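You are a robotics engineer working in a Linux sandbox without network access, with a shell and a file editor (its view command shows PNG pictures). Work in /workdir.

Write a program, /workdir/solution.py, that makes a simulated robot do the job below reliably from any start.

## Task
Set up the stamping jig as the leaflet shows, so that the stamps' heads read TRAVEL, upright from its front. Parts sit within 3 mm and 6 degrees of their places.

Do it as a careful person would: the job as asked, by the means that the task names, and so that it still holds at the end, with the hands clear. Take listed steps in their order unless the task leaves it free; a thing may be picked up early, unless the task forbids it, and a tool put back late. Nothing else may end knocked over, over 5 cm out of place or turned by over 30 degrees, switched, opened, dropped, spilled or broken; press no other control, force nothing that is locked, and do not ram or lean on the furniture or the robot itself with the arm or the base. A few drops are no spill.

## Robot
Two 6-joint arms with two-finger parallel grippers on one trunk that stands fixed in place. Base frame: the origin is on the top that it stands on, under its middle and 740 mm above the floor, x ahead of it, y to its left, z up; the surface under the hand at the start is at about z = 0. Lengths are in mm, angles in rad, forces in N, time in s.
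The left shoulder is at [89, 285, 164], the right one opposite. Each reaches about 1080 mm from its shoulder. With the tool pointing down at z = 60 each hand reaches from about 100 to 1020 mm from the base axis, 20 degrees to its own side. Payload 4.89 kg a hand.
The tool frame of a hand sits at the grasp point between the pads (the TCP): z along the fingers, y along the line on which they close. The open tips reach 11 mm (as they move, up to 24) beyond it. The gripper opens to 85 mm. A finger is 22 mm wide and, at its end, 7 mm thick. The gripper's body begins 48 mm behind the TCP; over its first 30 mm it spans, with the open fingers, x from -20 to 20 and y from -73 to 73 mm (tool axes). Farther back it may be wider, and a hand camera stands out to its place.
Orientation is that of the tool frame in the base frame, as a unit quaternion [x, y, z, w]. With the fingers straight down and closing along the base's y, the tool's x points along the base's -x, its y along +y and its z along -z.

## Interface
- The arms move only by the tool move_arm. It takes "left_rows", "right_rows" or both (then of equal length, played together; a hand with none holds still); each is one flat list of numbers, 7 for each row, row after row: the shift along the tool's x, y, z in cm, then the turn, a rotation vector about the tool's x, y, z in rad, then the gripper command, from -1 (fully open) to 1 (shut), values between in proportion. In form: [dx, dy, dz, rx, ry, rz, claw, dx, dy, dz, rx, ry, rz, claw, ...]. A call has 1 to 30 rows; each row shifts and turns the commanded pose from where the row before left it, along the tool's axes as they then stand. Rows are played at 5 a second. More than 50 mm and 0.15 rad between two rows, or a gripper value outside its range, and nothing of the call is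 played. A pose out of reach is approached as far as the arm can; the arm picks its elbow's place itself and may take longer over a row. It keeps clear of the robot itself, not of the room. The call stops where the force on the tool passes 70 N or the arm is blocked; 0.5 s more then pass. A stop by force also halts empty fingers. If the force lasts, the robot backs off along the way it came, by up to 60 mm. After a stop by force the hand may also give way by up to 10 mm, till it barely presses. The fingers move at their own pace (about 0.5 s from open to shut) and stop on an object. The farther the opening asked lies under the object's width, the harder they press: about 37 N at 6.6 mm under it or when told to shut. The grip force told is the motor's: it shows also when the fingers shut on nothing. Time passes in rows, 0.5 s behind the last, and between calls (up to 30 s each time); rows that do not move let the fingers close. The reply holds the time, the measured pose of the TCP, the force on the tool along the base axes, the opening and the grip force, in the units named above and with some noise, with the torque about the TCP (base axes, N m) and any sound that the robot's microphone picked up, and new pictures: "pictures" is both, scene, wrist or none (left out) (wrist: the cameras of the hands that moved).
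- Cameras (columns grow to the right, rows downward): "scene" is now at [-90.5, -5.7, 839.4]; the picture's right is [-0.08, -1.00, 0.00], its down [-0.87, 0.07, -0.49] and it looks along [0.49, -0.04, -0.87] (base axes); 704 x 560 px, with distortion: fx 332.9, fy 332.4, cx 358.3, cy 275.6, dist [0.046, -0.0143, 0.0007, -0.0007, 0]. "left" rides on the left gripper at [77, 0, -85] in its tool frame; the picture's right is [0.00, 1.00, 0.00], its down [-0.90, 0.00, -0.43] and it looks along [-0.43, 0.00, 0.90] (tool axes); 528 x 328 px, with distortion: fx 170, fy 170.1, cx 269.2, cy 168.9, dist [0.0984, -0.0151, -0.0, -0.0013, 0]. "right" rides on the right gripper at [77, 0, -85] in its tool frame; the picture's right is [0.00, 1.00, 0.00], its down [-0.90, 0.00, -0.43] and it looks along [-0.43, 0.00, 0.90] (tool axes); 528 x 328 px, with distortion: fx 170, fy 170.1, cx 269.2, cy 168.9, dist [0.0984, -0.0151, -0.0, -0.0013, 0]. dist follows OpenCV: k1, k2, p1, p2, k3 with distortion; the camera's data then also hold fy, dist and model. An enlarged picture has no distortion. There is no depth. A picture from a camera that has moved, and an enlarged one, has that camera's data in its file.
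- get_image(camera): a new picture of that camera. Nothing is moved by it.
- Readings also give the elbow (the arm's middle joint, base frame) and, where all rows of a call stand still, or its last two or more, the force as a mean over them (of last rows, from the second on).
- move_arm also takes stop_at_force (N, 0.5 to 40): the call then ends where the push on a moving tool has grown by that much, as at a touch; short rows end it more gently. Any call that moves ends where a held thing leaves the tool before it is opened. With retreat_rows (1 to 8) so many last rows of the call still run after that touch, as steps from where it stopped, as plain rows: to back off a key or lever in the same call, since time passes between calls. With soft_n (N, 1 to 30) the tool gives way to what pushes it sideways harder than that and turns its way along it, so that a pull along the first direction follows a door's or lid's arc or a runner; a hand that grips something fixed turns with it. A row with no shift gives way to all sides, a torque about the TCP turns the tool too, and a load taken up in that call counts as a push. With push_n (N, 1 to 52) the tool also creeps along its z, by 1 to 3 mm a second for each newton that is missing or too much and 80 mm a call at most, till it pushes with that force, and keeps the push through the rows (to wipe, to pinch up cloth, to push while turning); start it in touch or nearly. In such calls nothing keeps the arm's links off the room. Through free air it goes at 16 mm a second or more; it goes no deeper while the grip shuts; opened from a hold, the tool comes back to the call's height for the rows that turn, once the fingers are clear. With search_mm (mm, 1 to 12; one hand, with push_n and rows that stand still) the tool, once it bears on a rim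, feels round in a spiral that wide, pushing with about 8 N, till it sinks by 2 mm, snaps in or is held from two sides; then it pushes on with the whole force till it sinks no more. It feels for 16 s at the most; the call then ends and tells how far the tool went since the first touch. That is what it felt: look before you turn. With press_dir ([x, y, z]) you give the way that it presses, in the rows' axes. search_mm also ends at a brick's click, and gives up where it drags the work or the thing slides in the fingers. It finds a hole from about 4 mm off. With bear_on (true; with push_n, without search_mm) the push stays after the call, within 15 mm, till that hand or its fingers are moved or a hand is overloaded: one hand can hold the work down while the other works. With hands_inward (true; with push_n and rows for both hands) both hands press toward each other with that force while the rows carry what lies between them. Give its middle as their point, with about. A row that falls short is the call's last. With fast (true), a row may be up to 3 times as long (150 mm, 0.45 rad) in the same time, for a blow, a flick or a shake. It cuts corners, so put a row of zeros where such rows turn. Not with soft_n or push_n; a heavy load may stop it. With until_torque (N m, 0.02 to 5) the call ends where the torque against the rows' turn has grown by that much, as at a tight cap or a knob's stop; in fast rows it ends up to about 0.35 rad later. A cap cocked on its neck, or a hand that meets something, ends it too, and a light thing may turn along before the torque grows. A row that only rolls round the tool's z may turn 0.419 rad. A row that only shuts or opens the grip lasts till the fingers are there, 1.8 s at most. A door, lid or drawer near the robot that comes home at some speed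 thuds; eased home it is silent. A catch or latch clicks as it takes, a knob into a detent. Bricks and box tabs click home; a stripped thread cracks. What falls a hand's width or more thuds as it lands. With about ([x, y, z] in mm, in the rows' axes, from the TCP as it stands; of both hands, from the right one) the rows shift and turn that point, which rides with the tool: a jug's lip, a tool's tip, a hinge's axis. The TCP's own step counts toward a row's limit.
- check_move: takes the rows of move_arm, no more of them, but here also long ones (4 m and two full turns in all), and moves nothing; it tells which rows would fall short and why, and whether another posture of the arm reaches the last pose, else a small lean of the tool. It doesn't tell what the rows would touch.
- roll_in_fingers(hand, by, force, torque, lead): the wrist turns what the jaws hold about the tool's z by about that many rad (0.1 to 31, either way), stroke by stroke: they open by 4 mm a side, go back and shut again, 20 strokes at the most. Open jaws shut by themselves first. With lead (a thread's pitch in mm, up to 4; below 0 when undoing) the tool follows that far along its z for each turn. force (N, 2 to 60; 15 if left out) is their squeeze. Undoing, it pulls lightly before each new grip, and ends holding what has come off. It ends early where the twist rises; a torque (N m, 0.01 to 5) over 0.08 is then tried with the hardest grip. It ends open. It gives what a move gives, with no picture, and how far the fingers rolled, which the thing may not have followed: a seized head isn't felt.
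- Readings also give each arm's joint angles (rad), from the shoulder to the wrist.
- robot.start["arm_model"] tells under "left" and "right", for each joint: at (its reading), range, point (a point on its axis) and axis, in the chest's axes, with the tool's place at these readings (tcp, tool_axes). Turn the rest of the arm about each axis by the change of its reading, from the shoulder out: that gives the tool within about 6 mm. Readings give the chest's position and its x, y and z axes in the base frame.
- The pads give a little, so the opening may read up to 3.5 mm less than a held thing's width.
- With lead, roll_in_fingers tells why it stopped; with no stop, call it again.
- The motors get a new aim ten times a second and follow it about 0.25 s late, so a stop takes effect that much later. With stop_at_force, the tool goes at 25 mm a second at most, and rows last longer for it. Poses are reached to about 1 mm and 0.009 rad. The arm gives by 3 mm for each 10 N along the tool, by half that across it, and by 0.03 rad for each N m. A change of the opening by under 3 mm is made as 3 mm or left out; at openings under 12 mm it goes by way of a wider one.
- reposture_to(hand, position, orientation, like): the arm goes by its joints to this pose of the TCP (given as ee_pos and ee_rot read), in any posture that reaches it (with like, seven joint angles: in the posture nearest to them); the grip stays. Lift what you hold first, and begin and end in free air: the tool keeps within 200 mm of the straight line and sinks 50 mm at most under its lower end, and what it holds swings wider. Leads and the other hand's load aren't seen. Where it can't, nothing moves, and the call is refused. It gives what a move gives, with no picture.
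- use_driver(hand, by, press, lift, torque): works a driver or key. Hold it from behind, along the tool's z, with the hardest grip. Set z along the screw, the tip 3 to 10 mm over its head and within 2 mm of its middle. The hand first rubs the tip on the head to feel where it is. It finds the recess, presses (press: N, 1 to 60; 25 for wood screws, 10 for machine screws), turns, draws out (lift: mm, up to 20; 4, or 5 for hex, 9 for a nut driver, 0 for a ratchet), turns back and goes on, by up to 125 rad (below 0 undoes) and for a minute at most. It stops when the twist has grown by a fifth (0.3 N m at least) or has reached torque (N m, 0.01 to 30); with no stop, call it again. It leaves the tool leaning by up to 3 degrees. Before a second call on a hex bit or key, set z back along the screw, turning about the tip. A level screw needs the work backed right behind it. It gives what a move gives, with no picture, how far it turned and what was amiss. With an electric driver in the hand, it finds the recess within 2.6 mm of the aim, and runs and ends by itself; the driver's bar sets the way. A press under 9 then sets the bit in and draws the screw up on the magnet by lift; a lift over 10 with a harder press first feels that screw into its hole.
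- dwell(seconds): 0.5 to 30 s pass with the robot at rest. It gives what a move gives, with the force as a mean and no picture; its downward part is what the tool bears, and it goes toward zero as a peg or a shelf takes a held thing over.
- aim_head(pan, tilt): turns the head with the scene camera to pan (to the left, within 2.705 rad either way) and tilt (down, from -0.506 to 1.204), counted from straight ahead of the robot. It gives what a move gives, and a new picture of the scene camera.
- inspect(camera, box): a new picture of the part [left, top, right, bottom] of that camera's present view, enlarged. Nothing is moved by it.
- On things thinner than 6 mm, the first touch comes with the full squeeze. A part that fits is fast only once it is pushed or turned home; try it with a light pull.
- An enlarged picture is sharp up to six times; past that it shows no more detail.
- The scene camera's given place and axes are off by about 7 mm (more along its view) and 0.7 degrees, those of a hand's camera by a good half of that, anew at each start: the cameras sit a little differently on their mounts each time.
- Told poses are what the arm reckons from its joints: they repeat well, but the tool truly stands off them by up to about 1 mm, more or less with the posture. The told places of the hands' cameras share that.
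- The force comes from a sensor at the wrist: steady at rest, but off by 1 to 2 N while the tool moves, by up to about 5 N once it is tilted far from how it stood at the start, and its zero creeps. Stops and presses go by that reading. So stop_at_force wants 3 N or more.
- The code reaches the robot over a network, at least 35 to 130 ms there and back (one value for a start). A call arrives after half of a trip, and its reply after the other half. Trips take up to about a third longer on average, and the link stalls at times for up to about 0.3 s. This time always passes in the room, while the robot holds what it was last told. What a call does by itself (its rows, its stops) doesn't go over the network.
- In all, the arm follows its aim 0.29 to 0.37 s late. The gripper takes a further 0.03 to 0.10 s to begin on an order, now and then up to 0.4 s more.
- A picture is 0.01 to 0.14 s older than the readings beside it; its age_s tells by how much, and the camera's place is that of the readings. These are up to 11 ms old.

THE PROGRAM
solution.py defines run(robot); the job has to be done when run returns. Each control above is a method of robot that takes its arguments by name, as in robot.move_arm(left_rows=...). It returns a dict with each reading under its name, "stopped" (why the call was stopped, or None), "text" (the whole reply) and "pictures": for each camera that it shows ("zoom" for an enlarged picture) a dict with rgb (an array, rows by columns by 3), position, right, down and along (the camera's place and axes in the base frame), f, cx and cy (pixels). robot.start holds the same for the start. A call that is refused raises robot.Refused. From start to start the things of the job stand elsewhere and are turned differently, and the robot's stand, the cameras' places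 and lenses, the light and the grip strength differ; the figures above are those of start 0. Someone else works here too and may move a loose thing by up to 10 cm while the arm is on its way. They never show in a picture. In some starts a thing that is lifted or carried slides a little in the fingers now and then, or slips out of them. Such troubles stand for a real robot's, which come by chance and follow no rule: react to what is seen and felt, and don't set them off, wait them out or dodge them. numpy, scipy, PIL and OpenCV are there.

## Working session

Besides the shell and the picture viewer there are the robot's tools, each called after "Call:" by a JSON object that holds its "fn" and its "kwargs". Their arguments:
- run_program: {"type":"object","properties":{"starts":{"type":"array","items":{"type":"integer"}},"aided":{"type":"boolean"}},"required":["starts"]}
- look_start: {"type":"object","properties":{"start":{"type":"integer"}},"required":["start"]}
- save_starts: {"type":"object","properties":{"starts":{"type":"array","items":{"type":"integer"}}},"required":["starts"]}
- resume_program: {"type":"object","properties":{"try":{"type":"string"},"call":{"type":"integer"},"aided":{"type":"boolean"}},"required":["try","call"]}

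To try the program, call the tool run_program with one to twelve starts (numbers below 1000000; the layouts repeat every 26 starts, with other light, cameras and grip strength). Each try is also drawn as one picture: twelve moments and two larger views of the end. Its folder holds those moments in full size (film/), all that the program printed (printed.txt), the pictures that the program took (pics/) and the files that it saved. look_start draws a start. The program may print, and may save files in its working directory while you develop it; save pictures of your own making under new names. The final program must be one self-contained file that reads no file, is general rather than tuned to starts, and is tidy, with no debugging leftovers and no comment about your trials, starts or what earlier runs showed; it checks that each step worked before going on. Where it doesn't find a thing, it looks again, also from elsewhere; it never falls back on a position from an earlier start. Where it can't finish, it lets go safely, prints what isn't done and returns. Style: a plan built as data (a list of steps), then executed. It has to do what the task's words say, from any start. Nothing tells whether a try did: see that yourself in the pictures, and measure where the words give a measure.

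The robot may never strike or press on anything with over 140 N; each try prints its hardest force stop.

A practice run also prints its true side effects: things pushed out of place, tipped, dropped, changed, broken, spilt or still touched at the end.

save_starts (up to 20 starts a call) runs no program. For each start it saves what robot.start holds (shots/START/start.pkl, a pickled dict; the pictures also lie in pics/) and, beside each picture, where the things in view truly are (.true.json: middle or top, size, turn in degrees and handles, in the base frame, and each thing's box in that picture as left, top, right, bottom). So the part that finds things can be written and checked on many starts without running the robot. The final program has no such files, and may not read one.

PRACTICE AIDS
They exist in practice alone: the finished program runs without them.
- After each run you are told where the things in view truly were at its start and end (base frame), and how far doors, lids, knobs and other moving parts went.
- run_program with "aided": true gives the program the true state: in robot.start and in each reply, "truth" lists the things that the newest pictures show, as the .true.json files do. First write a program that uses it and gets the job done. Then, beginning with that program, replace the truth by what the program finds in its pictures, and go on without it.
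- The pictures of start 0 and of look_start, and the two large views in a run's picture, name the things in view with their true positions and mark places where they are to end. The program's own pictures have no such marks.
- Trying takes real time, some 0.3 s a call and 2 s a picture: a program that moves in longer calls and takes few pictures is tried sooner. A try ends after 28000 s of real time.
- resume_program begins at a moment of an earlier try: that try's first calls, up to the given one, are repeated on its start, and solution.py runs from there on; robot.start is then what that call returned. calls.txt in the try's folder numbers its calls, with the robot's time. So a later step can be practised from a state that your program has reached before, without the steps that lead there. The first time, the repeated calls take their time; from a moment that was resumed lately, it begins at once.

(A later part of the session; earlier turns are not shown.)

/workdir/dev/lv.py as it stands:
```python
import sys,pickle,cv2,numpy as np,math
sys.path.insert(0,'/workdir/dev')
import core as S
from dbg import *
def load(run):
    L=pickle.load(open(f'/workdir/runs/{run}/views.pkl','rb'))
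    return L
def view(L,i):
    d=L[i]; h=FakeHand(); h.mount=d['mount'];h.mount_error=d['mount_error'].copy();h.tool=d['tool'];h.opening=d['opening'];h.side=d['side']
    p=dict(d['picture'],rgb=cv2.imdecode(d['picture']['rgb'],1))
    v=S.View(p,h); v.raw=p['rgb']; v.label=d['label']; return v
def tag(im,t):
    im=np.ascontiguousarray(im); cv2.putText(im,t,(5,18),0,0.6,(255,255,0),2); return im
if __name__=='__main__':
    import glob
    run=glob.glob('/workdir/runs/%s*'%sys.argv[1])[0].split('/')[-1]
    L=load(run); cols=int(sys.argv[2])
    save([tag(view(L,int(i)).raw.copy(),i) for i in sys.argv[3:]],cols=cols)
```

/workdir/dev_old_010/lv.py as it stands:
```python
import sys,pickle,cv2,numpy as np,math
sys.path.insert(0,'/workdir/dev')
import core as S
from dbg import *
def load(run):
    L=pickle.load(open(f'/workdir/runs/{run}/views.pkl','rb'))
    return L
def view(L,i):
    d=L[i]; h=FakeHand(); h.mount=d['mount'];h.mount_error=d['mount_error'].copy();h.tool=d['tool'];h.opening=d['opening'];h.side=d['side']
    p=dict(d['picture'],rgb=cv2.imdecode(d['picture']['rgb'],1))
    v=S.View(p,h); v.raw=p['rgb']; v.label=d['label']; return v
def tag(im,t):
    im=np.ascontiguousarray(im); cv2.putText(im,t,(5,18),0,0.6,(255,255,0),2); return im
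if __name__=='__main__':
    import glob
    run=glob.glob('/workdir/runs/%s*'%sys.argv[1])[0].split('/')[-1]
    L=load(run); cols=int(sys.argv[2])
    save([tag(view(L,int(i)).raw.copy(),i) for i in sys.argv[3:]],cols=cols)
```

```bash
cd /workdir && python3 dev/sumr.py 014 2>&1 | cut -c1-1500; sed -n 30,140p runs/014_start19/trace.txt | cut -c1-200
```

```text
== 014_start1
 f.99 f.94 f.95 f.93 f.98 f.99 cal s=0.92 [-1.9076e+00  9.1140e-01 -9.3047e+00 -1.1000e-03 -4.6000e-03  6.8000e-03] front  1 ((-0.59, -0.67), (1.28, 1.27))
41.7 tag: f.99 f.97 v38.7/1 g2.23(s0.98)[0.4 -0.8 -22.4 p-0.3] J0.91/214 g0.27(s1.00)[0.4 -0.9 -22.2 p-0.3] v49.1/1 v49.1/1 T46.4/1
89.5 guide: f.93 f.89 v37.8/0 g1.71(s0.91)[0.4 -1.0 -27.3 p-0.1] J0.73/97 g0.24(s0.95)[0.3 -1.0 -27.2 p-0.1] v85.0/2 v64.3/1 T61.3/1
147.1 T: v78.0/0 g1.54(s0.94)[-4.4 -0.5 -74.4 p-0.7] J0.95/266 v124.2/0 v105.2/3 T102.3/1
191.8 R: v76.5/1 <<STOPPED stopped in row 4 (right hand): the held thing left the tool; the commanded pose is now the m>> <<! pick the right hand did not get where it was sent (stopped in row 4 (right hand): the held thing left the tool; the commanded pose is now the measured one)>> v78.8/1 g1.25(s0.97)[3.0 -0.5 -75.2 p-0.0] J0.96/293 v125.3/0 v105.3/1 T102.2/1
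250.3 A: v77.5/1 g0.97(s0.91)[-4.1 -0.4 -73.6 p0.0] J0.93/215 v123.8/1 v104.4/1 T99.4/0
291.9 V: v77.3/1 g1.00(s0.93)[-4.1 -0.3 -73.5 p0.4] J0.94/178 v122.8/1 v104.4/2 T99.6/1
329.1 E: v77.5/1 g0.95(s0.91)[-4.5 -0.4 -73.6 p0.3] J0.87/165 v124.0/1 v104.3/3 T99.4/2
365.1 L: v77.1/1 g0.97(s0.93)[-4.0 -0.4 -73.2 p0.1] J0.91/154 v123.7/1 v102.2/1 T99.5/1 f.95
== 014_start12
 f.96 f.94 f.98 f.89 f.99 f.95 cal s=0.94 [ 3.7622e+00 -2.1000e-01  1.4118e+00  3.0000e-04  1.1000e-03  1.1700e-02] front  1 ((-0.72, -0.66), (1.49, 1.46))
43.9 tag: f.00 f.98 v38.0/0 g0.77(s0.94)[-0.5 0.7 -19.7 p-0.5] J0.91/217 g1.26(s0.91)[-0.8 0.8 -19.0 p-0.0] g0.39(s0.92)[-0.5 0.8 -19.2 p-0.0] v46.9/0 v46.9/0 T44.0/1
100.1 guide: f.44 f.29 f.50 f.42 f.21 f.24 <<! locate the stamp guide was not found>> <<! pick the stamp guide was not found>> f.42 f.32 f.48 f.42 f.21 f.22 <<! locate the stamp guide was not found>> <<! pick the stamp guide was not found>> f.45 f.31 f.48 f.41 f.21 f.22 <<! locate the stamp guide was not found>> <<! pick the stamp guide was not found>> f.45 f.30 f.50 f.41 f.23 f.22 <<! locate the stamp guide was not found>> <<! pick the stamp guide was not found>> f.46 f.32 f.47 f.42 f.22 f.23 <<! locate the stamp guide was not found>> <<! pick the stamp guide was not found>> f.42 f.30 f.48 f.41 f.20 f.24 <<! locate the stamp guide was not found>> <<! pick the stamp guide was not found>> <<! install the stamp guide was not found>>
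== 014_start19
 f.92 f.85 f.96 f.89 f.92 f.97 cal s=0.93 [ 1.2313e+00  1.0892e+00  2.8549e+00  2.0000e-04  5.2000e-03 -4.6000e-03] front  1 ((-0.86, -0.84), (1.16, 1.19))
42.9 tag: f.98 f.96 v39.0/0 g2.63(s0.90)[-0.2 1.2 -21.0 p-0.5] J0.85/211 g3.15(s0.83)[-1.1 1.3 -19.2 p0.5] g0.59(s0.82)[-1.6 1.3 -19.2 p0.2] v46.2/1 v46.2/1 T44.9/0 f.85 v47.4/0 g4.81(s0.91)[0.3 1.2 -22.6 p0.3] J0.85/215 g2.22(s0.82)[-0.7 1.3 -21.2 p0.7] g1.10(s0.82)[-1.6 1.3 -21.0 p0.4] g2.13(s0.91)[0.1 1.4 -21.6 p1.0] g0.89(s0.83)[-0.6 1.3 -21.2 p0.9] <<! put the brass tag keeps sliding in the fingers>> g3.06(s0.92)[0.4 1.2 -23.0 p-0.1] J0.88/212 g2.67(s0.89)[-0.2 1.3 -21.5 p0.8] g0.35(s0.91)[0.1 1.3 -21.5 p1.0] v48.4/0 v48.4/0 T47.2/1 f.87 v47.0/0 g3.91(s0.91)[1.0 1.4 -22.1 p0.5] J0.85/210 g0.52(s0.89)[0.6 1.4 -21.8 p0.5] v49.1/0 v49.1/0 T49.7/3 <<! put the brass tag slipped out of the fingers>> f.93 v46.8/0 g4.76(s0.91)[0.0 1.2 -22.4 p-0.3] J0.89/211 g2.58(s0.90)[-0.2 1.3 -21.0 p0.7] g0.12(s0.91)[-0.2 1.3 -21.0 p0.7] v48.1/2 v48.1/2 T46.7/1 f.96 v46.2/1 g4.24(s0.91)[0.5 1.2 -22.1 p-0.3] J0.88/212 g2.34(s0.91)[0.1 1.3 -20.7 p0.5] g0.77(s0.83)[-0.5 1.3 -20.4 p0.4] g0.93(s0.92)[0.2 1.3 -20.5 p0.8] g0.38(s0.90)[-0.0 1.3 -20.5 p0.6] v47.3/1 v47.3/1 T45.9/1 <<! install the brass tag does not sit in its place>>
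== 014_start24
 f.94 f.93 f.99 f.99 f.91 f.91 cal s=0.96 [-3.9031e+00  3.9190e-01 -4.8492e+00  4.0000e-04  2.1000e-03 -9.0000e-04] front  -1 ((1.17, 1.18), (-0.87, -0.86))
43.0 tag: f.00 f.98 v37.0/1 g1.78(s0.99)[0.4 -1.1 -19.9 p-1.2] J0.98/214 g3.97(s0.92)[-0.2 -0.9 -17.9 p0.4] g0.18(s0.92)[-0.2 -1.0 -17.9 p0.3] v45.2/0 v45.2/0 T43.0/0
91.8 guide: f.97 f.94 v37.0/0 g1.36(s0.94)[0.3 -0.9 -26.9 p-0.4] J0.96/97 g0.27(s0.95)[0.3 -0.9 -26.9 p-0.5] v85.3/1 v63.1/0 T61.1/0
144.8 T: v77.5/0 g1.22(s0.95)[-4.1 -0.5 -74.2 p0.1] J0.92/273 v124.5/0 v104.5/0 T100.2/0
187.9 R: v78.4/0 g1.07(s0.95)[-4.4 -0.8 -74.4 p0.4] J0.90/249 v125.4/0 v104.5/0 T100.6/0
229.9 A: v77.5/0 g1.18(s0.93)[-4.2 -0.8 -73.7 p0.6] J0.94/217 v124.2/0 v103.8/0 T99.7/0
264.9 V: v77.8/1 g1.06(s0.88)[-4.9 -0.9 -73.9 p0.5] J0.94/179 v123.8/0 v103.8/0 T99.8/0
306.1 E: v78.2/1 g1.15(s0.96)[-4.1 -0.4 -74.3 p0.1] J0.83/166 v124.2/0 v104.4/0 T100.2/0
345.4 L: v78.4/0 g1.21(s0.94)[-3.4 -0.5 -74.7 p0.1] J0.93/154 v125.3/0 v104.1/1 T100.9/0 f.76 <<! check_word not in place: stamp T, stamp R, stamp A, stamp V, stamp E, stamp L>>
== 014_start25
 f.98 f.82 f.98 f.97 f.99 f.00 cal s=0.98 [-1.1028e+00 -1.1001e+00 -9.4755e+00 -4.0000e-03  3.4000e-03 -6.6000e-03] front  -1 ((1.30, 1.29), (-0.66, -0.65))
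44.7 tag: f.00 f.00 v39.4/1 g1.55(s0.88)[21.5 -0.9 -20.2 p0.8] J0.96/194 g1.53(s0.89)[21.0 -0.9 -19.6 p0.0] g0.23(s0.84)[20.9 -0.9 -19.7 p-0.0] v46.9/2 v46.9/2 T45.2/1
94.2 guide: f.95 f.89 v38.0/0 g2.05(s0.98)[0.9 -0.9 -27.0 p-0.5] J0.94/96 g0.22(s0.96)[1.0 -0.8 -27.0 p-0.4] v85.2/1 v64.4/1 T60.9/1
138.3 T: v78.5/1 g1.10(s0.96)[-3.7 -0.5 -74.8 p-0.3] J0.95/274 v124.7/1 v104.3/1 T101.0/1
190.5 R: v77.2/1 g1.09(s0.90)[4.5 -0.6 -73.5 p-0.1] J0.89/286 v123.5/1 v103.0/1 T99.0/1
227.7 A: v77.9/1 g1.07(s0.96)[-3.6 -0.7 -74.2 p-0.1] J0.95/217 v124.7/1 v103.9/1 T100.4/1
270.2 V: v78.6/1 g1.11(s0.96)[-4.0 -0.6 -75.2 p-0.2] J0.93/185 v125.5/1 v105.7/1 T101.9/0
308.3 E: v78.4/0 g1.08(s0.97)[-2.5 -0.5 -74.6 p-0.2] J0.91/164 v124.3/1 v104.4/1 T100.8/1
352.2 L: v77.6/1 g1.14(s0.97)[-3.1 -0.6 -73.9 p0.2] J0.76/153 v124.3/1 v103.0/4 T100.0/1 f.96
== 014_start4
 f.97 f.96 f.95 f.92 f.98 f.98 cal s=0.93 [ 0.77    3.6534  2.1903 -0.0043 -0.0045  0.0041] front  1 ((-0.77, -0.80), (1.34, 1.37))
44.1 tag: f.00 f.95 v39.0/1 g0.49(s1.00)[0.2 0.2 -20.2 p-0.2] J0.83/210 g0.83(s0.96)[0.1 0.1 -19.5 p0.0] g0.25(s0.97)[-0.1 0.1 -19.4 p0.1] v45.5/0 v45.5/0 T45.0/0 f.99 v45.7/0 g1.75(s1.00)[0.4 0.2 -20.9 p0.2] J0.86/212 g0.70(s0.97)[0.3 0.1 -20.4 p0.3] g0.07(s0.95)[0.3 0.1 -20.4 p0.3] v47.3/0 v47.3/0 T45.8/1 f.98 v44.8/0 g0.78(s1.00)[-0.3 0.2 -19.9 p-0.3] J0.81/211 g1.19(s0.88)[-0.8 0.2 -19.0 p-0.1] g0.68(s0.84)[-1.4 0.1 -19.0 p-0.4] v45.8/1 v45.8/1 T44.6/0 f.95 v45.9/1 g1.77(s0.96)[-0.0 0.2 -21.3 p-0.4] J0.90/210 g1.32(s0.92)[-0.6 0.2 -20.5 p-0.1] g0.66(s0.97)[-0.0 0.2 -20.8 p-0.1] v47.6/1 v47.6/1 T46.5/0
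211.0 guide: f.75 f.98 v32.8/1 g0.80(s0.86)[0.2 0.3 -26.7 p0.1] J0.96/95 g0.19(s0.90)[0.2 0.3 -26.7 p0.2] T86.3/0 <<! put the stamp guide came to 26 mm over its seat>> g0.13(s0.87)[0.3 0.3 -26.6 p0.2] J0.92/92 g0.11(s0.93)[0.2 0.3 -26.6 p0.3] v84.0/0 v62.9/0 T61.0/0
272.5 T: v78.3/0 g0.42(s0.93)[3.9 0.2 -74.3 p-0.3] J0.91/317 v123.5/0 v104.8/1 T100.6/0
319.9 R: v77.6/0 g0.82(s0.93)[5.2 0.1 -73.7 p-0.2] J0.94/279 v124.3/0 v102.8/0 T99.7/1
362.2 A: v78.1/0 g0.43(s0.96)[-3.6 0.4 -74.2 p0.1] J0.95/223 v124.0/0 v103.2/0 T100.7/1
400.7 V: v78.0/1 g0.33(s0.97)[-3.8 0.3 -74.3 p-0.0] J0.95/182 v124.5/0 v104.8/0 T101.1/0
437.8 E: v77.6/0 g0.40(s0.97)[4.3 0.1 -73.8 p-0.2] J0.94/171 v123.4/1 v103.2/0 T100.0/0
475.3 L: v77.2/0 g0.34(s0.94)[3.9 -0.1 -73.2 p-0.1] J0.96/134 v122.9/0 v102.8/1 T99.5/0 f.95
== 014_start5
 f.98 f.39 f.22 f.99 f.87 f.24 f.96 f.60 f.33 f.99 cal s=0.95 [-1.0046e+00  8.8490e-01  5.0268e+00  4.5000e-03 -3.1000e-03 -1.1300e-02] front  0 ((-0.71, -0.76), ()) f.29 f.31 f.92 f.34 f.97 f.93 f.25 f.96 f.93 cal s=0.91 [-0.4358  1.0746  5.2152  0.0057 -0.0076  0.0068] front  1 ((-0.73, -0.80), (1.27, 1.26))
67.7 tag: f.00 f.98 v38.2/0 g1.72(s1.00)[-0.3 -0.2 -19.5 p-0.1] J0.95/209 g0.62(s0.99)[-0.4 -0.2 -19.1 p0.1] v46.4/0 v46.4/0 T44.0/0
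113.1 guide: f.99 f.99 v37.0/0 <<STOPPED stopped in row 6 (right hand): the held thing left the tool; the commanded pose is now the m>> <<SOUND heard: thud>> <<! put the right hand did not get where it was sent (stopped in row 6 (right hand): the held thing left the tool; the commanded pose is now the measured one)>> f.42 f.38 f.24 f.19 f.36 f.46 f.27 f.24 f.49 f.16 <<! locate the stamp guide was not found>> <<! pick the stamp guide was not found>> f.42 f.38 f.23 f.18 f.36 f.47 f.28 f.25 f.47 f.18 <<! locate the stamp guide was not found>> <<! pick the stamp guide was not found>> f.36 f.38 f.23 f.19 f.35 f.47 f.28 f.24 f.48 f.17 <<! locate the stamp guide was not found>> <<! pick the stamp guide was not found>> f.36 f.40 f.23 f.19 f.36 f.46 f.27 f.24 f.48 f.15 <<! locate the stamp guide was not found>> <<! pick the stamp guide was not found>> f.35 f.39 f.25 f.19 f.35 f.46 f.27 f.24 f.47 f.15 <<! locate the stamp guide was not found>> <<! pick the stamp guide was not found>> <<! install the stamp guide was not found>>
== 014_start9
 f.99 f.27 f.97 f.32 f.94 f.97 f.97 f.95 cal s=0.88 [ 3.6719e+00 -3.4429e+00  4.3097e+00  7.0000e-03 -1.4800e-02  1.6000e-03] front  1 ((-0.68, -0.67), (1.21, 1.23))
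47.7 tag: f.00 f.99 v37.8/0 g2.01(s0.93)[21.6 0.8 -19.4 p-0.2] J0.96/200 g1.34(s0.92)[21.3 0.8 -18.6 p-0.7] g0.19(s0.93)[21.2 0.8 -18.6 p-0.6] v45.3/0 v45.3/0 T43.2/0
102.4 guide: f.65 f.98 v36.7/1 g1.42(s0.97)[-0.1 0.8 -27.9 p0.2] J0.96/96 g0.12(s0.97)[-0.0 0.8 -27.9 p0.2] v85.2/0 v65.7/0 T62.1/0
153.1 T: v77.0/0 g1.22(s0.96)[-3.7 0.4 -73.3 p0.1] J0.90/287 v123.1/0 v103.0/0 T99.7/0
199.3 R: v77.5/1 g1.35(s0.96)[2.5 0.4 -73.9 p-0.1] J0.93/282 v123.7/1 v104.1/1 T100.9/1
240.0 A: v77.4/1 g1.23(s0.97)[-3.6 0.5 -73.6 p0.1] J0.94/218 v122.9/1 v104.5/1 T99.5/1
277.5 V: v76.8/1 g1.22(s0.97)[-3.9 0.3 -72.9 p0.4] J0.95/189 v122.0/1 v103.2/1 T99.2/1
312.9 E: v76.8/1 g0.82(s0.93)[-3.9 0.6 -72.9 p0.2] J0.95/179 v122.4/1 v102.9/1 T99.2/1
355.6 L: v76.4/1 g0.86(s0.93)[-4.4 0.5 -72.8 p0.3] J0.95/139 v123.3/1 v102.9/1 T99.7/1 f.98
  57.9       sight (v21, brass tag, 190) -> ([341.7 -91.5 19.0 | 81.0 0.0 0.0]) 
  57.9       settle_on ((v22, v23), brass tag) -> Fit[341.1 -89.7 16.7 | 82.4 -1.6 1.6] s=0.96 n=227 
  57.9     locate  -> ([341.1 -89.7 16.7 | 82.4 -1.6 1.6], (v22, v23)) 
  57.9     > choose_grasp (brass tag, [341.1 -89.7 16.7 | 82.4 -1.6 1.6])
  57.9     choose_grasp  -> (0, 0) 
  61.3     refine ((v22, v23, v24, v25)) -> Fit[340.3 -89.9 19.3 | 82.1 0.6 -0.8] s=0.97 n=440 
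  61.3     refine ((v24, v25)) -> Fit[340.3 -90.0 19.3 | 82.1 0.6 -0.8] s=0.97 n=212 
  62.9     set_opening (31.00) -> None 31.3
  66.8     line_up () -> None [-0.2 -0.2  0.   0.5 -0.   0.6]
  69.4     sink (16.50, 2.00, 6) -> False [340.9 -89.7 39.0 | 82.0 0.0 0.2] F=[ 0.2  0.  -0.3]
  70.7     set_opening (0) -> None 20.1
  71.8   > put (brass tag)
  77.2       refine ((v26, v27)) -> Fit[341.6 178.3 76.5 | 37.7 -1.2 -0.0] s=0.90 n=152 
  77.2       refine ((v26, v27)) -> Fit[341.5 177.5 85.2 | 36.9 -7.5 0.1] s=0.69 n=117 
  77.2       refine ((v26, v27)) -> Fit[341.7 177.9 73.2 | 37.3 2.1 0.0] s=0.63 n=153 
  77.2       refine ((v26, v27)) -> Fit[341.6 177.3 85.3 | 36.9 -10.2 0.1] s=0.72 n=104 
  77.2       refine ((v26, v27)) -> Fit[341.6 178.1 75.3 | 37.4 1.1 0.0] s=0.69 n=154 
  77.2       refine ((v26, v27)) -> Fit[341.6 177.2 85.7 | 36.8 -11.0 0.2] s=0.73 n=101 
  77.2     measure_grip () -> 2.63 [-0.2 1.2 -21.0 | 0.2 -0.5 -0.1]
  77.2     > measure_jig ()
  77.2       refine ((v28, v29)) -> Fit[365.2 148.6 0.0 | -142.9 0.0 0.0] s=0.85 n=211 
  77.2     measure_jig  -> True 
  81.4     line_up () -> None [ 0.3 -0.4 -0.8  0.7 -2.7 -3.2]
  81.4       refine ((v30, v31)) -> Fit[364.3 148.7 37.4 | 37.1 1.0 -0.0] s=0.83 n=150 
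  81.4       refine ((v30, v31)) -> Fit[364.3 148.7 37.4 | 37.1 1.0 -0.0] s=0.83 n=150 
  81.4       refine ((v30, v31)) -> Fit[364.3 148.7 37.5 | 37.1 1.1 -0.0] s=0.83 n=150 
  81.4       refine ((v30, v31)) -> Fit[364.3 148.8 38.6 | 37.2 -0.9 0.0] s=0.62 n=149 
  81.4       refine ((v30, v31)) -> Fit[364.2 148.5 36.4 | 37.0 3.2 0.1] s=0.62 n=152 
  81.4       refine ((v30, v31)) -> Fit[364.8 149.2 38.3 | 37.2 -0.9 0.0] s=0.76 n=152 
  81.4     measure_grip () -> 3.15 [-1.1 1.3 -19.2 | 0.1 0.5 -0.1]
  87.7     line_up () -> None [ 0.2 -0.1 -0.8 -2.2  0.6  0.9]
  87.7       refine ((v32, v33)) -> Fit[364.3 148.4 35.8 | 37.1 -0.4 0.0] s=0.82 n=151 
  87.7     measure_grip () -> 0.59 [-1.6 1.3 -19.2 | 0.1 0.2 -0.2]
  90.4     sink (8.81, 1.00, 7) -> False [366.2 148.4 46.2 | 37.0 -0.6 0.2] F=[-0.6  0.   0.5]
  90.4     sink (-0.99, 2.00, 9) -> False [366.2 148.4 46.2 | 37.0 -0.6 0.2] F=[-0.6  0.   0.5]
  92.1       STOPPED stopped in row 5 (right hand): the force on the tool changed by as much as was asked; the commanded pose now lies on the row's line, as far along as the tool got [365.5, 148.6, 44
  92.1     sink (8.01, 1.00, 6) -> True [366.1 148.3 44.9 | 37.0 -0.2 0.1] F=[0.3 0.  0.1]
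  92.1     > let_go ()
  93.4       set_opening (30.10) -> None 30.3
  97.3       set_opening (56.00) -> None 56.4
  97.3   > is_seated (brass tag)
  97.3     refine ((v34, v35)) -> Fit[365.1 148.4 27.4 | -142.9 -1.5 0.6] s=0.98 n=254 
  97.3   is_seated  -> False 
  97.3   > back_off ()
  99.7     set_opening (56.00) -> None 56.4
 101.8     set_opening (56.00) -> None 56.4
 101.8   > pick (brass tag)
 101.8     > locate (brass tag, [365.2 148.6 25.0 | -142.9 0.0 0.0])
 104.4       sight (v36, brass tag, 190) -> ([368.5 149.1 19.0 | 36.0 0.0 0.0], [421.1 189.1 19.0 | 36.0 0.0 0.0], [316.1 111.3 19.0 | 33.0 0.0 0.0]) 
 104.4       settle_on ((v37, v38), brass tag) -> Fit[365.0 148.3 24.9 | 36.4 3.9 -3.6] s=0.85 n=227 
 104.4     locate  -> ([365.0 148.3 24.9 | 36.4 3.9 -3.6], (v37, v38)) 
 104.4     > choose_grasp (brass tag, [365.0 148.3 24.9 | 36.4 3.9 -3.6])
 104.4     choose_grasp  -> (0, 0) 
 107.5     refine ((v37, v38, v39, v40)) -> Fit[364.9 149.1 27.3 | 37.1 1.6 -0.2] s=0.88 n=437 
 107.5     refine ((v39, v40)) -> Fit[364.8 149.2 27.3 | 37.1 1.6 -0.2] s=0.95 n=212 
 109.0     set_opening (31.00) -> None 31.6
 119.1     line_up () -> None [ 0.  -0.2 -0.5 -4.   6.1  2.6]
 121.6     sink (16.50, 2.00, 6) -> False [364.7 149.3 47.4 | 36.9 -0.4 -0.0] F=[-0.5  0.   0.6]
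 123.0     set_opening (0) -> None 20.1
 124.1   > put (brass tag)
 127.6       refine ((v41, v42)) -> Fit[342.9 178.4 74.3 | 37.8 -2.2 -0.0] s=0.91 n=151 
 127.6       refine ((v41, v42)) -> Fit[342.7 177.4 83.0 | 37.0 -9.0 0.0] s=0.69 n=119 
 127.6       refine ((v41, v42)) -> Fit[343.1 178.0 70.9 | 37.4 1.0 -0.0] s=0.66 n=153 
 127.6       refine ((v41, v42)) -> Fit[342.6 177.2 84.4 | 36.9 -10.8 0.1] s=0.73 n=115 
 127.6       refine ((v41, v42)) -> Fit[342.7 177.2 67.5 | 36.9 6.1 -0.1] s=0.55 n=158 
 127.6       refine ((v41, v42)) -> Fit[342.7 177.2 84.0 | 37.0 -11.8 0.1] s=0.74 n=112 
 127.6     measure_grip () -> 4.81 [0.3 1.2 -22.6 | 0.4 0.3 -0.0]
 127.6     > measure_jig ()
 127.6       refine ((v43, v44)) -> Fit[365.0 148.8 0.0 | -142.8 0.0 0.0] s=0.85 n=215 
 127.6     measure_jig  -> True 
 131.8     line_up () -> None [ 0.4  0.2 -0.5 -3.4  5.3 -5.2]
 131.8       refine ((v45, v46)) -> Fit[364.1 148.1 36.8 | 37.3 0.1 -0.1] s=0.82 n=151 
 131.8     measure_grip () -> 2.22 [-0.7 1.3 -21.2 | 0.3 0.7 0.0]
 142.2     line_up () -> None [ 0.3  0.1 -0.3 -2.6  6.4 -2. ]
 142.2       refine ((v47, v48)) -> Fit[364.2 148.4 35.5 | 37.2 -0.8 -0.0] s=0.82 n=151 
 142.2     measure_grip () -> 1.10 [-1.6 1.3 -21.0 | 0.2 0.4 0.0]
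 144.4     line_up () -> None [ 0.5 -0.2 -0.3 -3.5  3.5 -0.8]
 144.4       refine ((v49, v50)) -> Fit[364.4 148.8 35.8 | 37.2 -0.6 0.0] s=0.79 n=150 
 144.4       refine ((v49, v50)) -> Fit[366.3 150.2 35.2 | 37.1 0.3 0.0] s=0.91 n=152 
 144.4       refine ((v49, v50)) -> Fit[366.3 150.1 35.3 | 37.1 0.4 0.0] s=0.91 n=152 
 144.4       refine ((v49, v50)) -> Fit[366.4 150.3 36.3 | 37.2 -1.6 -0.1] s=0.75 n=152 
 144.4       refine ((v49, v50)) -> Fit[366.2 149.9 34.2 | 36.9 2.5 -0.0] s=0.68 n=154 
 144.4       refine ((v49, v50)) -> Fit[366.1 150.6 39.6 | 37.7 -6.1 -0.1] s=0.83 n=127 
 144.4     measure_grip () -> 2.13 [0.1 1.4 -21.6 | 0.1 1.0 0.1]
 146.7     line_up () -> None [-0.   0.   0.1 -1.4  2.9  0.7]
 146.7       refine ((v51, v52)) -> Fit[364.2 148.3 35.2 | 37.2 -0.3 0.1] s=0.83 n=151 
 146.7     measure_grip () -> 0.89 [-0.6 1.3 -21.2 | 0.2 0.9 0.1]
 146.7   ! put the brass tag keeps sliding in the fingers
 146.7   > back_off ()
 150.0   > put (brass tag)
 153.0       refine ((v53, v54)) -> Fit[344.1 178.0 75.7 | 37.3 -1.1 0.0] s=0.91 n=152 
 153.0       refine ((v53, v54)) -> Fit[344.2 178.0 75.5 | 37.3 -1.2 0.1] s=0.92 n=173 
 153.0       refine ((v53, v54)) -> Fit[343.9 177.7 74.9 | 37.0 1.2 0.1] s=0.70 n=152 
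 153.0       refine ((v53, v54)) -> Fit[344.2 178.0 76.3 | 37.3 -2.6 0.1] s=0.78 n=171 
 153.0       refine ((v53, v54)) -> Fit[343.9 177.8 76.2 | 37.2 0.5 0.1] s=0.77 n=152 
 153.0       refine ((v53, v54)) -> Fit[344.1 178.2 78.1 | 37.7 -5.6 -0.0] s=0.73 n=156 
 153.0     measure_grip () -> 3.06 [0.4 1.2 -23.0 | 0.3 -0.1 0.1]
 153.0     > measure_jig ()
 153.0       refine ((v55, v56)) -> Fit[365.4 148.5 0.0 | -142.8 0.0 0.0] s=0.88 n=212 
 153.0     measure_jig  -> True 
 159.2     line_up () -> None [ 0.6 -0.4  0.3  5.2  3.7 -0.8]
 159.2       refine ((v57, v58)) -> Fit[364.0 148.7 36.0 | 37.1 1.0 -0.5] s=0.89 n=151 
 159.2       refine ((v57, v58)) -> Fit[364.0 148.7 36.0 | 37.1 1.0 -0.5] s=0.89 n=151 
 159.2       refine ((v57, v58)) -> Fit[364.0 148.7 36.1 | 37.1 1.1 -0.4] s=0.89 n=151 
 159.2       refine ((v57, v58)) -> Fit[364.0 148.9 37.1 | 37.2 -1.0 -0.5] s=0.75 n=150 
 159.2       refine ((v57, v58)) -> Fit[363.9 148.6 35.6 | 37.1 2.0 -0.4] s=0.75 n=151 
 159.2       refine ((v57, v58)) -> Fit[364.0 148.9 37.2 | 37.3 -1.1 -0.5] s=0.74 n=150 
 159.2     measure_grip () -> 2.67 [-0.2 1.3 -21.5 | 0.1 0.8 0.1]
 161.4     line_up () -> None [ 0.2  0.1  0.6 -5.4  0.8  0.5]
 161.4       refine ((v59, v60)) -> Fit[365.5 148.9 34.7 | 37.1 0.0 0.2] s=0.91 n=152 
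 161.4     measure_grip () -> 0.35 [0.1 1.3 -21.5 | 0.1 1.0 0.1]
```

```bash
cd /workdir && python3 dev/lv.py 014_start19 3 26 27 30 31 34 35 && cat dev/dbg.py
```

```text
import cv2,numpy as np,math,pickle
class FakeHand:
    def __init__(s): s.mount_error=np.eye(4);s.tool=np.eye(4);s.opening=85
def overlay(S,view,shape,where,covers=(),k=2):
    im=cv2.resize(np.clip(view.image,0,255).astype('u1'),None,fx=k,fy=k,interpolation=cv2.INTER_CUBIC)
    e=S.Edges(view,shape,where,1,covers)
    if len(e.points):
        off,cl=e.nearest(0.6)
        for p,o,c,s in zip(e.pixels,off,cl,e.scale):
            good=abs(o)<max(0.4*s,1) and c>0.3
            cv2.circle(im,(int((p[0]+.5)*k*16-8),int((p[1]+.5)*k*16-8)),20,(0,255,0) if good else (255,0,0),-1,cv2.LINE_AA,4)
    return im
def save(ims,f='/tmp/a.png',cols=2):
    h=max(i.shape[0] for i in ims);w=max(i.shape[1] for i in ims)
    W=np.zeros((h*((len(ims)+cols-1)//cols),w*cols,3),'u1')
    for j,i in enumerate(ims): W[j//cols*h:j//cols*h+i.shape[0],j%cols*w:j%cols*w+i.shape[1]]=i
    cv2.imwrite(f,W[...,::-1])
```

View /tmp/a.png

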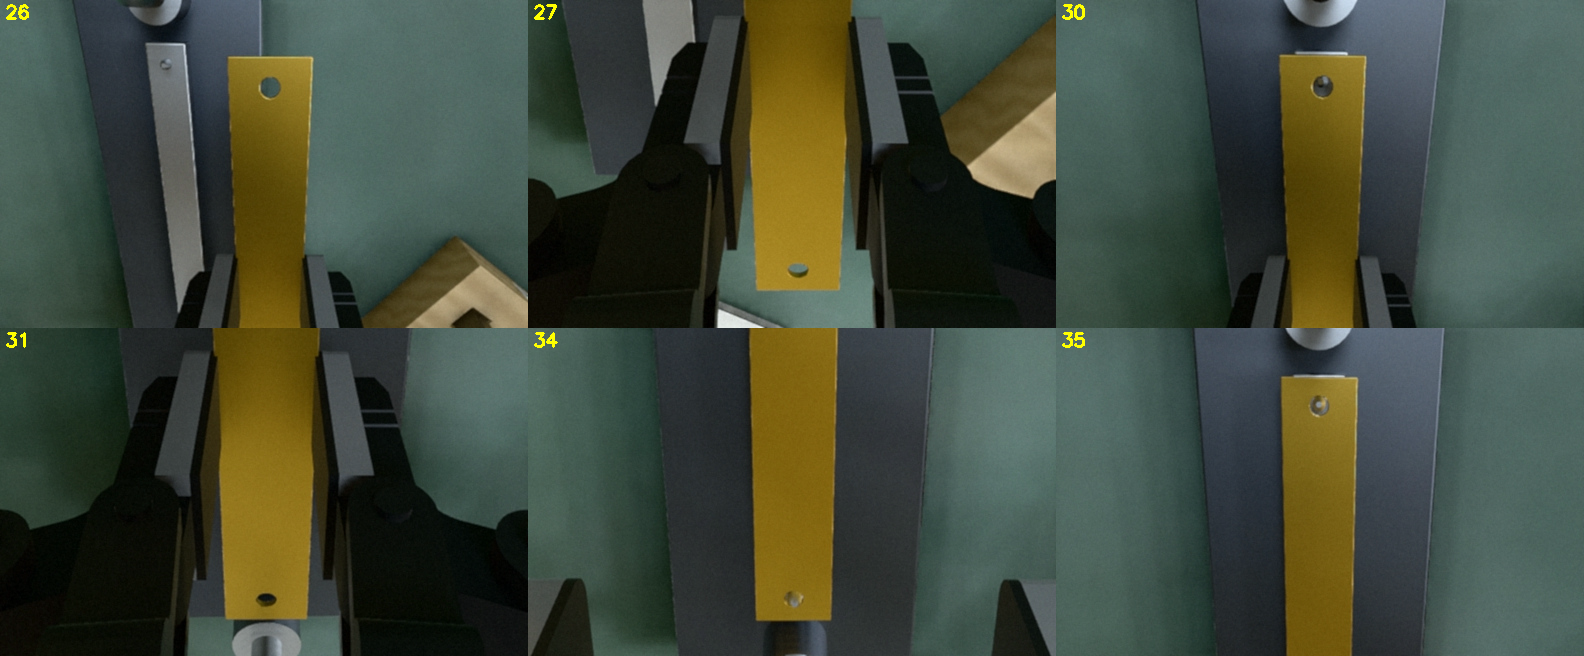

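```bash
cd /workdir && grep -n "is_seated" -B0 -A1 runs/01[34]*/trace.txt | grep refine | cut -c1-170; echo; grep -n "install (stamp guide" -A62 runs/014_start4/trace.txt | cut -c1-330 | tail -48
```

```text
runs/013_start0/trace.txt-62-  91.0     refine ((v34, v35)) -> Fit[240.0 -8.1 26.1 | 139.8 -0.1 0.0] s=0.95 n=254 
runs/013_start0/trace.txt-102- 140.1     refine ((v50, v51)) -> Fit[239.8 -7.3 34.1 | 140.0 -0.2 0.4] s=0.87 n=300 
runs/013_start3/trace.txt-59-  91.2     refine ((v32, v33)) -> Fit[309.9 -19.5 25.5 | -90.0 0.7 -0.0] s=0.99 n=254 
runs/013_start3/trace.txt-94- 140.5     refine ((v48, v49)) -> Fit[309.3 -19.6 33.9 | -89.9 -0.7 -1.0] s=0.94 n=300 
runs/014_start1/trace.txt-58-  89.5     refine ((v32, v33)) -> Fit[375.8 108.6 25.4 | -35.4 -0.9 -0.3] s=0.99 n=254 
runs/014_start1/trace.txt-93- 147.1     refine ((v48, v49)) -> Fit[375.9 108.6 33.7 | -35.1 -0.1 0.0] s=0.94 n=305 
runs/014_start12/trace.txt-61- 100.1     refine ((v34, v35)) -> Fit[267.3 -13.3 23.7 | -177.0 -0.8 -0.5] s=1.00 n=255 
runs/014_start19/trace.txt-71-  97.3     refine ((v34, v35)) -> Fit[365.1 148.4 27.4 | -142.9 -1.5 0.6] s=0.98 n=254 
runs/014_start19/trace.txt-149- 171.0     refine ((v61, v62)) -> Fit[365.4 148.1 27.4 | -142.9 -1.5 0.4] s=0.97 n=254 
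runs/014_start19/trace.txt-232- 266.5     refine ((v87, v88)) -> Fit[364.5 149.8 27.4 | -142.8 -1.5 0.3] s=0.97 n=254 
runs/014_start19/trace.txt-281- 310.8     refine ((v106, v107)) -> Fit[364.4 149.7 27.4 | -142.7 -1.4 0.5] s=0.97 n=254 
runs/014_start24/trace.txt-71-  91.8     refine ((v34, v35)) -> Fit[251.5 144.3 26.6 | 60.8 1.0 0.4] s=0.99 n=254 
runs/014_start24/trace.txt-106- 144.8     refine ((v50, v51)) -> Fit[251.4 144.0 33.7 | 60.8 -0.3 0.3] s=0.94 n=303 
runs/014_start25/trace.txt-61-  94.2     refine ((v34, v35)) -> Fit[242.0 -14.3 26.4 | 9.6 0.6 0.1] s=0.96 n=254 
runs/014_start25/trace.txt-96- 138.3     refine ((v50, v51)) -> Fit[242.6 -13.9 33.6 | 9.7 -0.6 -0.0] s=0.94 n=302 
runs/014_start4/trace.txt-61-  88.4     refine ((v34, v35)) -> Fit[259.6 79.7 26.8 | -90.5 -1.3 0.3] s=0.98 n=254 
runs/014_start4/trace.txt-99- 126.2     refine ((v49, v50)) -> Fit[259.8 79.1 26.7 | -90.4 -1.3 0.2] s=0.98 n=254 
runs/014_start4/trace.txt-137- 165.6     refine ((v64, v65)) -> Fit[259.4 79.7 27.0 | -90.4 -0.9 0.3] s=0.96 n=254 
runs/014_start4/trace.txt-175- 211.0     refine ((v79, v80)) -> Fit[260.0 79.6 26.9 | -90.3 -0.9 0.3] s=0.94 n=254 
runs/014_start4/trace.txt-223- 272.5     refine ((v101, v102)) -> Fit[259.7 80.2 33.8 | -89.9 -0.1 -0.0] s=0.89 n=302 
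runs/014_start5/trace.txt-84- 113.1     refine ((v63, v64)) -> Fit[261.1 29.1 25.8 | -90.5 -0.9 0.2] s=1.00 n=255 
runs/014_start9/trace.txt-63- 102.4     refine ((v38, v39)) -> Fit[312.0 -69.2 26.0 | -89.9 0.9 -0.3] s=0.98 n=256 
runs/014_start9/trace.txt-98- 153.1     refine ((v54, v55)) -> Fit[311.7 -68.9 33.8 | -90.4 0.1 0.0] s=0.95 n=301 

192- 232.2     set_opening (0) -> None 28.1
193- 233.3   > put (stamp guide)
194- 238.6       refine ((v89, v90)) -> Fit[221.7 78.9 77.3 | 89.8 0.0 0.3] s=0.86 n=259 
195- 238.6     measure_grip () -> 0.80 [0.2 0.3 -26.7 | 180.0 0.1 0.1]
196- 238.6     > measure_jig ()
197- 238.6       refine ((v91, v92)) -> Fit[260.1 80.0 0.0 | -89.8 0.0 0.0] s=0.96 n=95 
198- 238.6     measure_jig  -> True 
199- 248.2     line_up () -> None [-0.4 -0.5  0.2 -0.8 -3.2 -2. ]
200- 248.2       refine ((v93, v94)) -> Fit[260.7 80.8 66.0 | 90.4 0.1 0.3] s=0.90 n=264 
201- 248.2     measure_grip () -> 0.19 [0.2 0.3 -26.7 | 180.0 0.2 0.1]
202- 250.9       STOPPED stopped in row 9 (right hand): the force on the tool changed by as much as was asked; the commanded pose now lies on the row's line, as far along as the tool got [260.5, 81.9, 86.7] [0.4, 0.2, -1.4] 28.1
203- 250.9     sink (8.02, 1.00, 7) -> True [260.3 81.1 86.3 | -89.7 -0.0 -0.3] F=[ 0.4  0.2 -1.4]
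204- 250.9   ! put the stamp guide came to 26 mm over its seat
205- 250.9   > back_off ()
206- 253.7   > put (stamp guide)
207- 256.6       refine ((v95, v96)) -> Fit[224.6 79.8 76.8 | 90.3 -0.2 -0.0] s=0.87 n=259 
208- 256.6     measure_grip () -> 0.13 [0.3 0.3 -26.6 | 180.0 0.2 0.1]
209- 256.6     > measure_jig ()
210- 256.6       refine ((v97, v98)) -> Fit[260.1 80.0 0.0 | -89.8 0.0 0.0] s=0.92 n=92 
211- 256.6     measure_jig  -> True 
212- 260.3     line_up () -> None [ 0.  -0.4  0.4 -3.3  0.2 -1.8]
213- 260.3       refine ((v99, v100)) -> Fit[259.8 80.2 65.6 | 90.3 -0.1 -0.0] s=0.93 n=259 
214- 260.3     measure_grip () -> 0.11 [0.2 0.3 -26.6 | 180.0 0.3 0.1]
215- 262.8     sink (7.61, 1.00, 7) -> False [259.4 79.9 84.0 | -89.7 0.4 0.1] F=[ 0.3  0.2 -2. ]
216- 265.7     sink (20.41, 2.00, 9) -> False [259.5 80.1 62.9 | -89.7 0.4 0.1] F=[ 0.2  0.4 -1.9]
217- 267.6       STOPPED stopped in row 7 (right hand): the force on the tool changed by as much as was asked; the commanded pose now lies on the row's line, as far along as the tool got [259.8, 81.3, 61.2] [-0.1, 0.4, -1.8] 28.1
218- 267.6     sink (8.31, 1.00, 6) -> True [259.2 80.1 61.0 | -89.7 0.1 0.2] F=[-0.1  0.4 -1.8]
219- 267.6     > let_go ()
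220- 268.9       set_opening (38.10) -> None 37.5
221- 272.5       set_opening (56.00) -> None 55.6
222- 272.5   > is_seated (stamp guide)
223- 272.5     refine ((v101, v102)) -> Fit[259.7 80.2 33.8 | -89.9 -0.1 -0.0] s=0.89 n=302 
224- 272.5   is_seated  -> True 
225- 272.5 > install (stamp T)
226- 272.5   > pick (stamp T)
227- 272.5     > find_stamp (stamp T)
228- 277.4       sight (v103, stamp rack, 290) -> ([260.0 300.0 0.0 | 90.0 0.0 0.0], [281.4 346.2 0.0 | 3.0 0.0 0.0], [266.1 249.0 0.0 | 156.0 0.0 0.0]) 
229- 277.4       read_stamps (v104, 90, 70) -> {R:[289.8 318.7 4.0 | 180.0 0.0 -0.0], K:[229.9 318.8 4.0 | -89.9 0.0 0.0], V:[289.8 280.8 4.0 | -89.9 0.0 0.0], E:[229.9 356.9 4.0 | -89.9 0.0 0.0], A:[229.8 280.8 4.0 | -0.3 -0.0 0.0], F:[229.7 242.9 4.0 | -89.6 0.0 0.0], L:[289.8 356.8 4.0 | -90.2 0.0 0.0], T:[289.7 242.8 4.0 | -
230- 277.4     find_stamp  -> [289.7 242.8 4.0 | -90.4 0.0 0.0] 
231- 277.4     > choose_grasp (stamp T, [289.7 242.8 4.0 | -90.4 0.0 0.0])
232- 277.4     choose_grasp  -> (4, 3.14) 
233- 282.9     refine ((v105)) -> Fit[289.3 242.8 3.8 | -90.1 -0.1 -0.0] s=1.00 n=44 
234- 284.3     set_opening (23.00) -> None 22.7
235- 286.3     line_up () -> None [-0.1  0.4 -1.  -3.1  4.1 -4.6]
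236- 288.6     sink (30.00, 4.00, 6) -> False [289.2 238.4 78.3 | 90.2 -0.2 -0.2] F=[0.3 0.2 0.7]
237- 289.8     set_opening (0) -> None 11.9
238- 291.3   > put (stamp T)
239- 295.3       refine ((v106)) -> Fit[210.2 122.0 108.1 | -89.9 -0.2 0.3] s=0.93 n=100 
```

```bash
cd /workdir && grep -n "> check_word" -A40 runs/014_start24/trace.txt | cut -c1-250; grep -n "measure_jig ()" -A1 runs/014_start24/trace.txt | grep refine | cut -c1-150
```

```text
268: 393.6 > check_word ()
269- 393.6   > find_jig_again ()
270- 393.6     > locate (jig, [251.8 144.7 -0.0 | 61.0 0.0 -0.0])
271- 396.6       sight (v84, jig, 190) -> ([238.3 124.7 0.0 | 63.0 0.0 0.0]) 
272- 396.6       settle_on ((v85, v86), jig) -> Fit[242.7 128.8 -0.0 | 61.0 -0.0 -0.0] s=0.76 n=118 
273- 396.6     locate  -> ([242.7 128.8 -0.0 | 61.0 -0.0 -0.0], (v85, v86)) 
274- 401.2   > is_seated (stamp T)
275- 401.2     read_stamps (v87, 12, 12) -> {} 
276- 401.2   is_seated  -> False 
277- 401.2   > is_seated (stamp R)
278- 401.2     read_stamps (v88, 12, 12) -> {T:[231.0 106.5 27.0 | 61.0 -0.0 -0.0]} 
279- 401.2   is_seated  -> False 
280- 401.2   > is_seated (stamp A)
281- 401.2     read_stamps (v89, 12, 12) -> {R:[239.2 121.8 27.0 | 60.9 0.0 -0.0]} 
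282- 401.2   is_seated  -> False 
283- 401.2   > is_seated (stamp V)
284- 401.2     read_stamps (v90, 12, 12) -> {A:[247.1 136.5 27.0 | 61.1 0.0 -0.0]} 
285- 401.2   is_seated  -> False 
286- 401.2   > is_seated (stamp E)
287- 401.2     read_stamps (v91, 12, 12) -> {V:[255.5 151.4 27.0 | 60.8 0.0 -0.0]} 
288- 401.2   is_seated  -> False 
289- 401.2   > is_seated (stamp L)
290- 401.2     read_stamps (v92, 12, 12) -> {E:[263.8 166.6 27.0 | 60.9 0.0 -0.0]} 
291- 401.2   is_seated  -> False 
292- 401.2 ! check_word not in place: stamp T, stamp R, stamp A, stamp V, stamp E, stamp L
50-  74.8       refine ((v28, v29)) -> Fit[251.9 144.2 0.0 | 60.9 0.0 -0.0] s=0.98 n=214 
93- 122.2       refine ((v46, v47)) -> Fit[252.1 144.2 0.0 | 60.7 0.0 -0.0] s=0.96 n=97 
125- 170.3       refine ((v56, v57)) -> Fit[251.1 143.9 0.0 | 60.8 0.0 -0.0] s=0.92 n=273 
151- 210.6       refine ((v61, v62)) -> Fit[251.5 144.1 0.0 | 60.8 0.0 -0.0] s=0.90 n=249 
177- 247.7       refine ((v66, v67)) -> Fit[251.6 143.9 -0.0 | 60.8 0.0 -0.0] s=0.94 n=217 
203- 289.3       refine ((v71, v72)) -> Fit[251.5 144.2 -0.0 | 60.8 0.0 -0.0] s=0.94 n=179 
229- 328.6       refine ((v76, v77)) -> Fit[251.6 144.5 -0.0 | 60.9 0.0 -0.0] s=0.83 n=166 
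255- 369.8       refine ((v81, v82)) -> Fit[251.8 144.7 -0.0 | 61.0 0.0 -0.0] s=0.93 n=154 
```

```bash
cd /workdir && grep -h "left the tool" runs/*/trace.txt | grep STOPPED | cut -c1-250; grep -n "left the tool" -B12 -A22 runs/014_start5/trace.txt | cut -c1-200 | head -60; ls runs/014_start5; grep -n "install (stamp guide" -A22 runs/014_start12/trace.txt | cut -c1-200
```

```text
 206.5     STOPPED stopped in row 4 (right hand): the held thing left the tool; the commanded pose is now the measured one [386.4, 318.4, 107.9] [-0.3, 0.6, -0.8] 0.0
 137.9     STOPPED stopped in row 6 (right hand): the held thing left the tool; the commanded pose is now the measured one [320.2, -249.9, 138.3] [-0.2, -1.0, -0.1] 0.0
91- 122.9       sight (v68, stamp guide, 190) -> ([333.3 -289.7 10.0 | 117.0 0.0 0.0]) 
92- 122.9       settle_on ((v69, v70), stamp guide) -> Fit[331.7 -287.7 9.0 | 118.7 -4.3 5.3] s=0.99 n=356 
93- 122.9     locate  -> ([331.7 -287.7 9.0 | 118.7 -4.3 5.3], (v69, v70)) 
94- 122.9     > choose_grasp (stamp guide, [331.7 -287.7 9.0 | 118.7 -4.3 5.3])
95- 122.9     choose_grasp  -> (0, 3.14) 
96- 126.2     refine ((v69, v70, v71, v72)) -> Fit[331.6 -287.6 9.2 | 118.7 -4.3 5.7] s=0.99 n=681 
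97- 126.2     refine ((v71, v72)) -> Fit[331.6 -287.5 9.2 | 118.7 -4.3 5.7] s=0.97 n=324 
98- 127.7     set_opening (39.00) -> None 39.7
99- 131.6     line_up () -> None [ 0.4  0.3 -0.7  2.9  2.6 -2.8]
100- 133.6     sink (25.00, 4.00, 6) -> False [333.7 -288.2 37.0 | -61.1 4.1 -5.6] F=[0.1 0.2 0. ]
101- 134.9     set_opening (0) -> None 28.1
102- 136.0   > put (stamp guide)
103: 137.9     STOPPED stopped in row 6 (right hand): the held thing left the tool; the commanded pose is now the measured one [320.2, -249.9, 138.3] [-0.2, -1.0, -0.1] 0.0
104- 137.9     SOUND heard: thud
105: 137.9   ! put the right hand did not get where it was sent (stopped in row 6 (right hand): the held thing left the tool; the commanded pose is now the measured one)
106- 137.9   > back_off ()
107- 140.3     set_opening (10.00) -> None 9.9
108- 142.6     set_opening (56.00) -> None 56.3
109- 142.6   > pick (stamp guide)
110- 142.6     > locate (stamp guide, [331.7 -287.7 9.0 | 118.7 -4.3 5.3])
111- 145.2       sight (v73, stamp guide, 190) -> ([362.0 -250.0 10.0 | 105.0 0.0 0.0]) 
112- 145.2       settle_on ((v74, v75), stamp guide) -> Fit[329.7 -243.6 78.0 | 105.9 -0.3 -0.1] s=0.42 n=248 
113- 150.0       sight (v76, stamp guide, 290) -> ([366.1 -263.1 10.0 | 105.0 0.0 0.0], [339.4 -173.5 10.0 | 108.0 0.0 0.0], [393.5 -354.6 10.0 | 108.0 0.0 0.0]) 
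114- 150.0       settle_on ((v77, v78), stamp guide) -> Fit[368.3 -263.1 4.7 | 103.6 4.7 3.1] s=0.38 n=420 
115- 150.0       settle_on ((v79, v80), stamp guide) -> Fit[342.9 -167.9 3.2 | 106.7 -3.4 1.9] s=0.24 n=432 
116- 150.0       settle_on ((v81, v82), stamp guide) -> Fit[381.9 -351.1 30.8 | 104.1 4.1 0.9] s=0.19 n=445 
117- 156.0       sight (v83, stamp guide, 290) -> ([351.3 -205.6 10.0 | 105.0 0.0 0.0]) 
118- 156.0       settle_on ((v84, v85), stamp guide) -> Fit[356.0 -207.7 10.1 | 104.8 5.2 2.8] s=0.36 n=447 
119- 160.5       sight (v86, stamp guide, 290) -> () 
120- 166.3       sight (v87, stamp guide, 290) -> ([369.3 -264.1 10.0 | 105.0 0.0 0.0], [342.1 -174.5 10.0 | 108.0 0.0 0.0], [395.2 -355.0 10.0 | 105.0 0.0 0.0]) 
121- 166.3       settle_on ((v88, v89), stamp guide) -> Fit[369.5 -262.0 5.2 | 106.3 -2.2 2.0] s=0.46 n=423 
122- 166.3       settle_on ((v90, v91), stamp guide) -> Fit[345.1 -167.7 1.7 | 106.2 -2.5 -0.3] s=0.27 n=452 
123- 166.3       settle_on ((v92, v93), stamp guide) -> Fit[399.4 -357.3 0.3 | 103.8 6.5 -2.2] s=0.24 n=430 
124- 173.6       sight (v94, stamp guide, 290) -> () 
125- 177.6       sight (v95, stamp guide, 290) -> ([369.1 -260.1 10.0 | 105.0 0.0 0.0]) 
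126- 177.6       settle_on ((v96, v97), stamp guide) -> Fit[376.1 -262.2 0.8 | 105.5 3.6 -2.4] s=0.49 n=452 
127- 182.4       sight (v98, stamp guide, 290) -> ([334.7 -140.6 10.0 | 99.0 0.0 0.0]) 
calls.txt
film
film.png
pics
printed.txt
solution.py
trace.txt
views.pkl
63: 100.1 > install (stamp guide)
64- 100.1   > pick (stamp guide)
65- 100.1     > locate (stamp guide, None)
66- 108.0       sight (v36, stamp guide, 290) -> ([331.4 -265.1 10.0 | 75.0 0.0 0.0]) 
67- 108.0       settle_on ((v37, v38), stamp guide) -> Fit[327.6 -267.3 27.6 | 71.7 10.2 2.5] s=0.44 n=408 
68- 112.7       sight (v39, stamp guide, 290) -> ([340.6 -217.0 10.0 | 75.0 0.0 0.0]) 
69- 112.7       settle_on ((v40, v41), stamp guide) -> Fit[317.0 -187.6 69.1 | 74.9 -0.0 0.5] s=0.29 n=369 
70- 117.3       sight (v42, stamp guide, 290) -> () 
71- 123.2       sight (v43, stamp guide, 290) -> ([335.7 -267.9 10.0 | 75.0 0.0 0.0]) 
72- 123.2       settle_on ((v44, v45), stamp guide) -> Fit[337.2 -282.4 46.8 | 74.9 2.8 -1.4] s=0.50 n=430 
73- 129.4       sight (v46, stamp guide, 290) -> () 
74- 133.6       sight (v47, stamp guide, 290) -> ([334.1 -263.5 10.0 | 75.0 0.0 0.0], [307.5 -353.6 10.0 | 72.0 0.0 0.0]) 
75- 133.6       settle_on ((v48, v49), stamp guide) -> Fit[332.1 -259.3 27.6 | 74.7 1.3 4.5] s=0.42 n=429 
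76- 133.6       settle_on ((v50, v51), stamp guide) -> Fit[308.7 -347.7 25.5 | 75.3 -2.7 4.2] s=0.21 n=458 
77- 139.3       sight (v52, stamp guide, 290) -> ([346.4 -154.3 10.0 | 81.0 0.0 0.0]) 
78- 139.3       settle_on ((v53, v54), stamp guide) -> Fit[334.5 -158.5 17.7 | 85.5 -6.9 -0.3] s=0.24 n=402 
79- 139.3     ! locate the stamp guide was not found
80- 139.3   ! pick the stamp guide was not found
81- 139.3   > back_off ()
82- 142.6     set_opening (56.00) -> None 55.7
83- 144.6     set_opening (56.00) -> None 55.7
84- 144.6   > pick (stamp guide)
85- 144.6     > locate (stamp guide, None)
```

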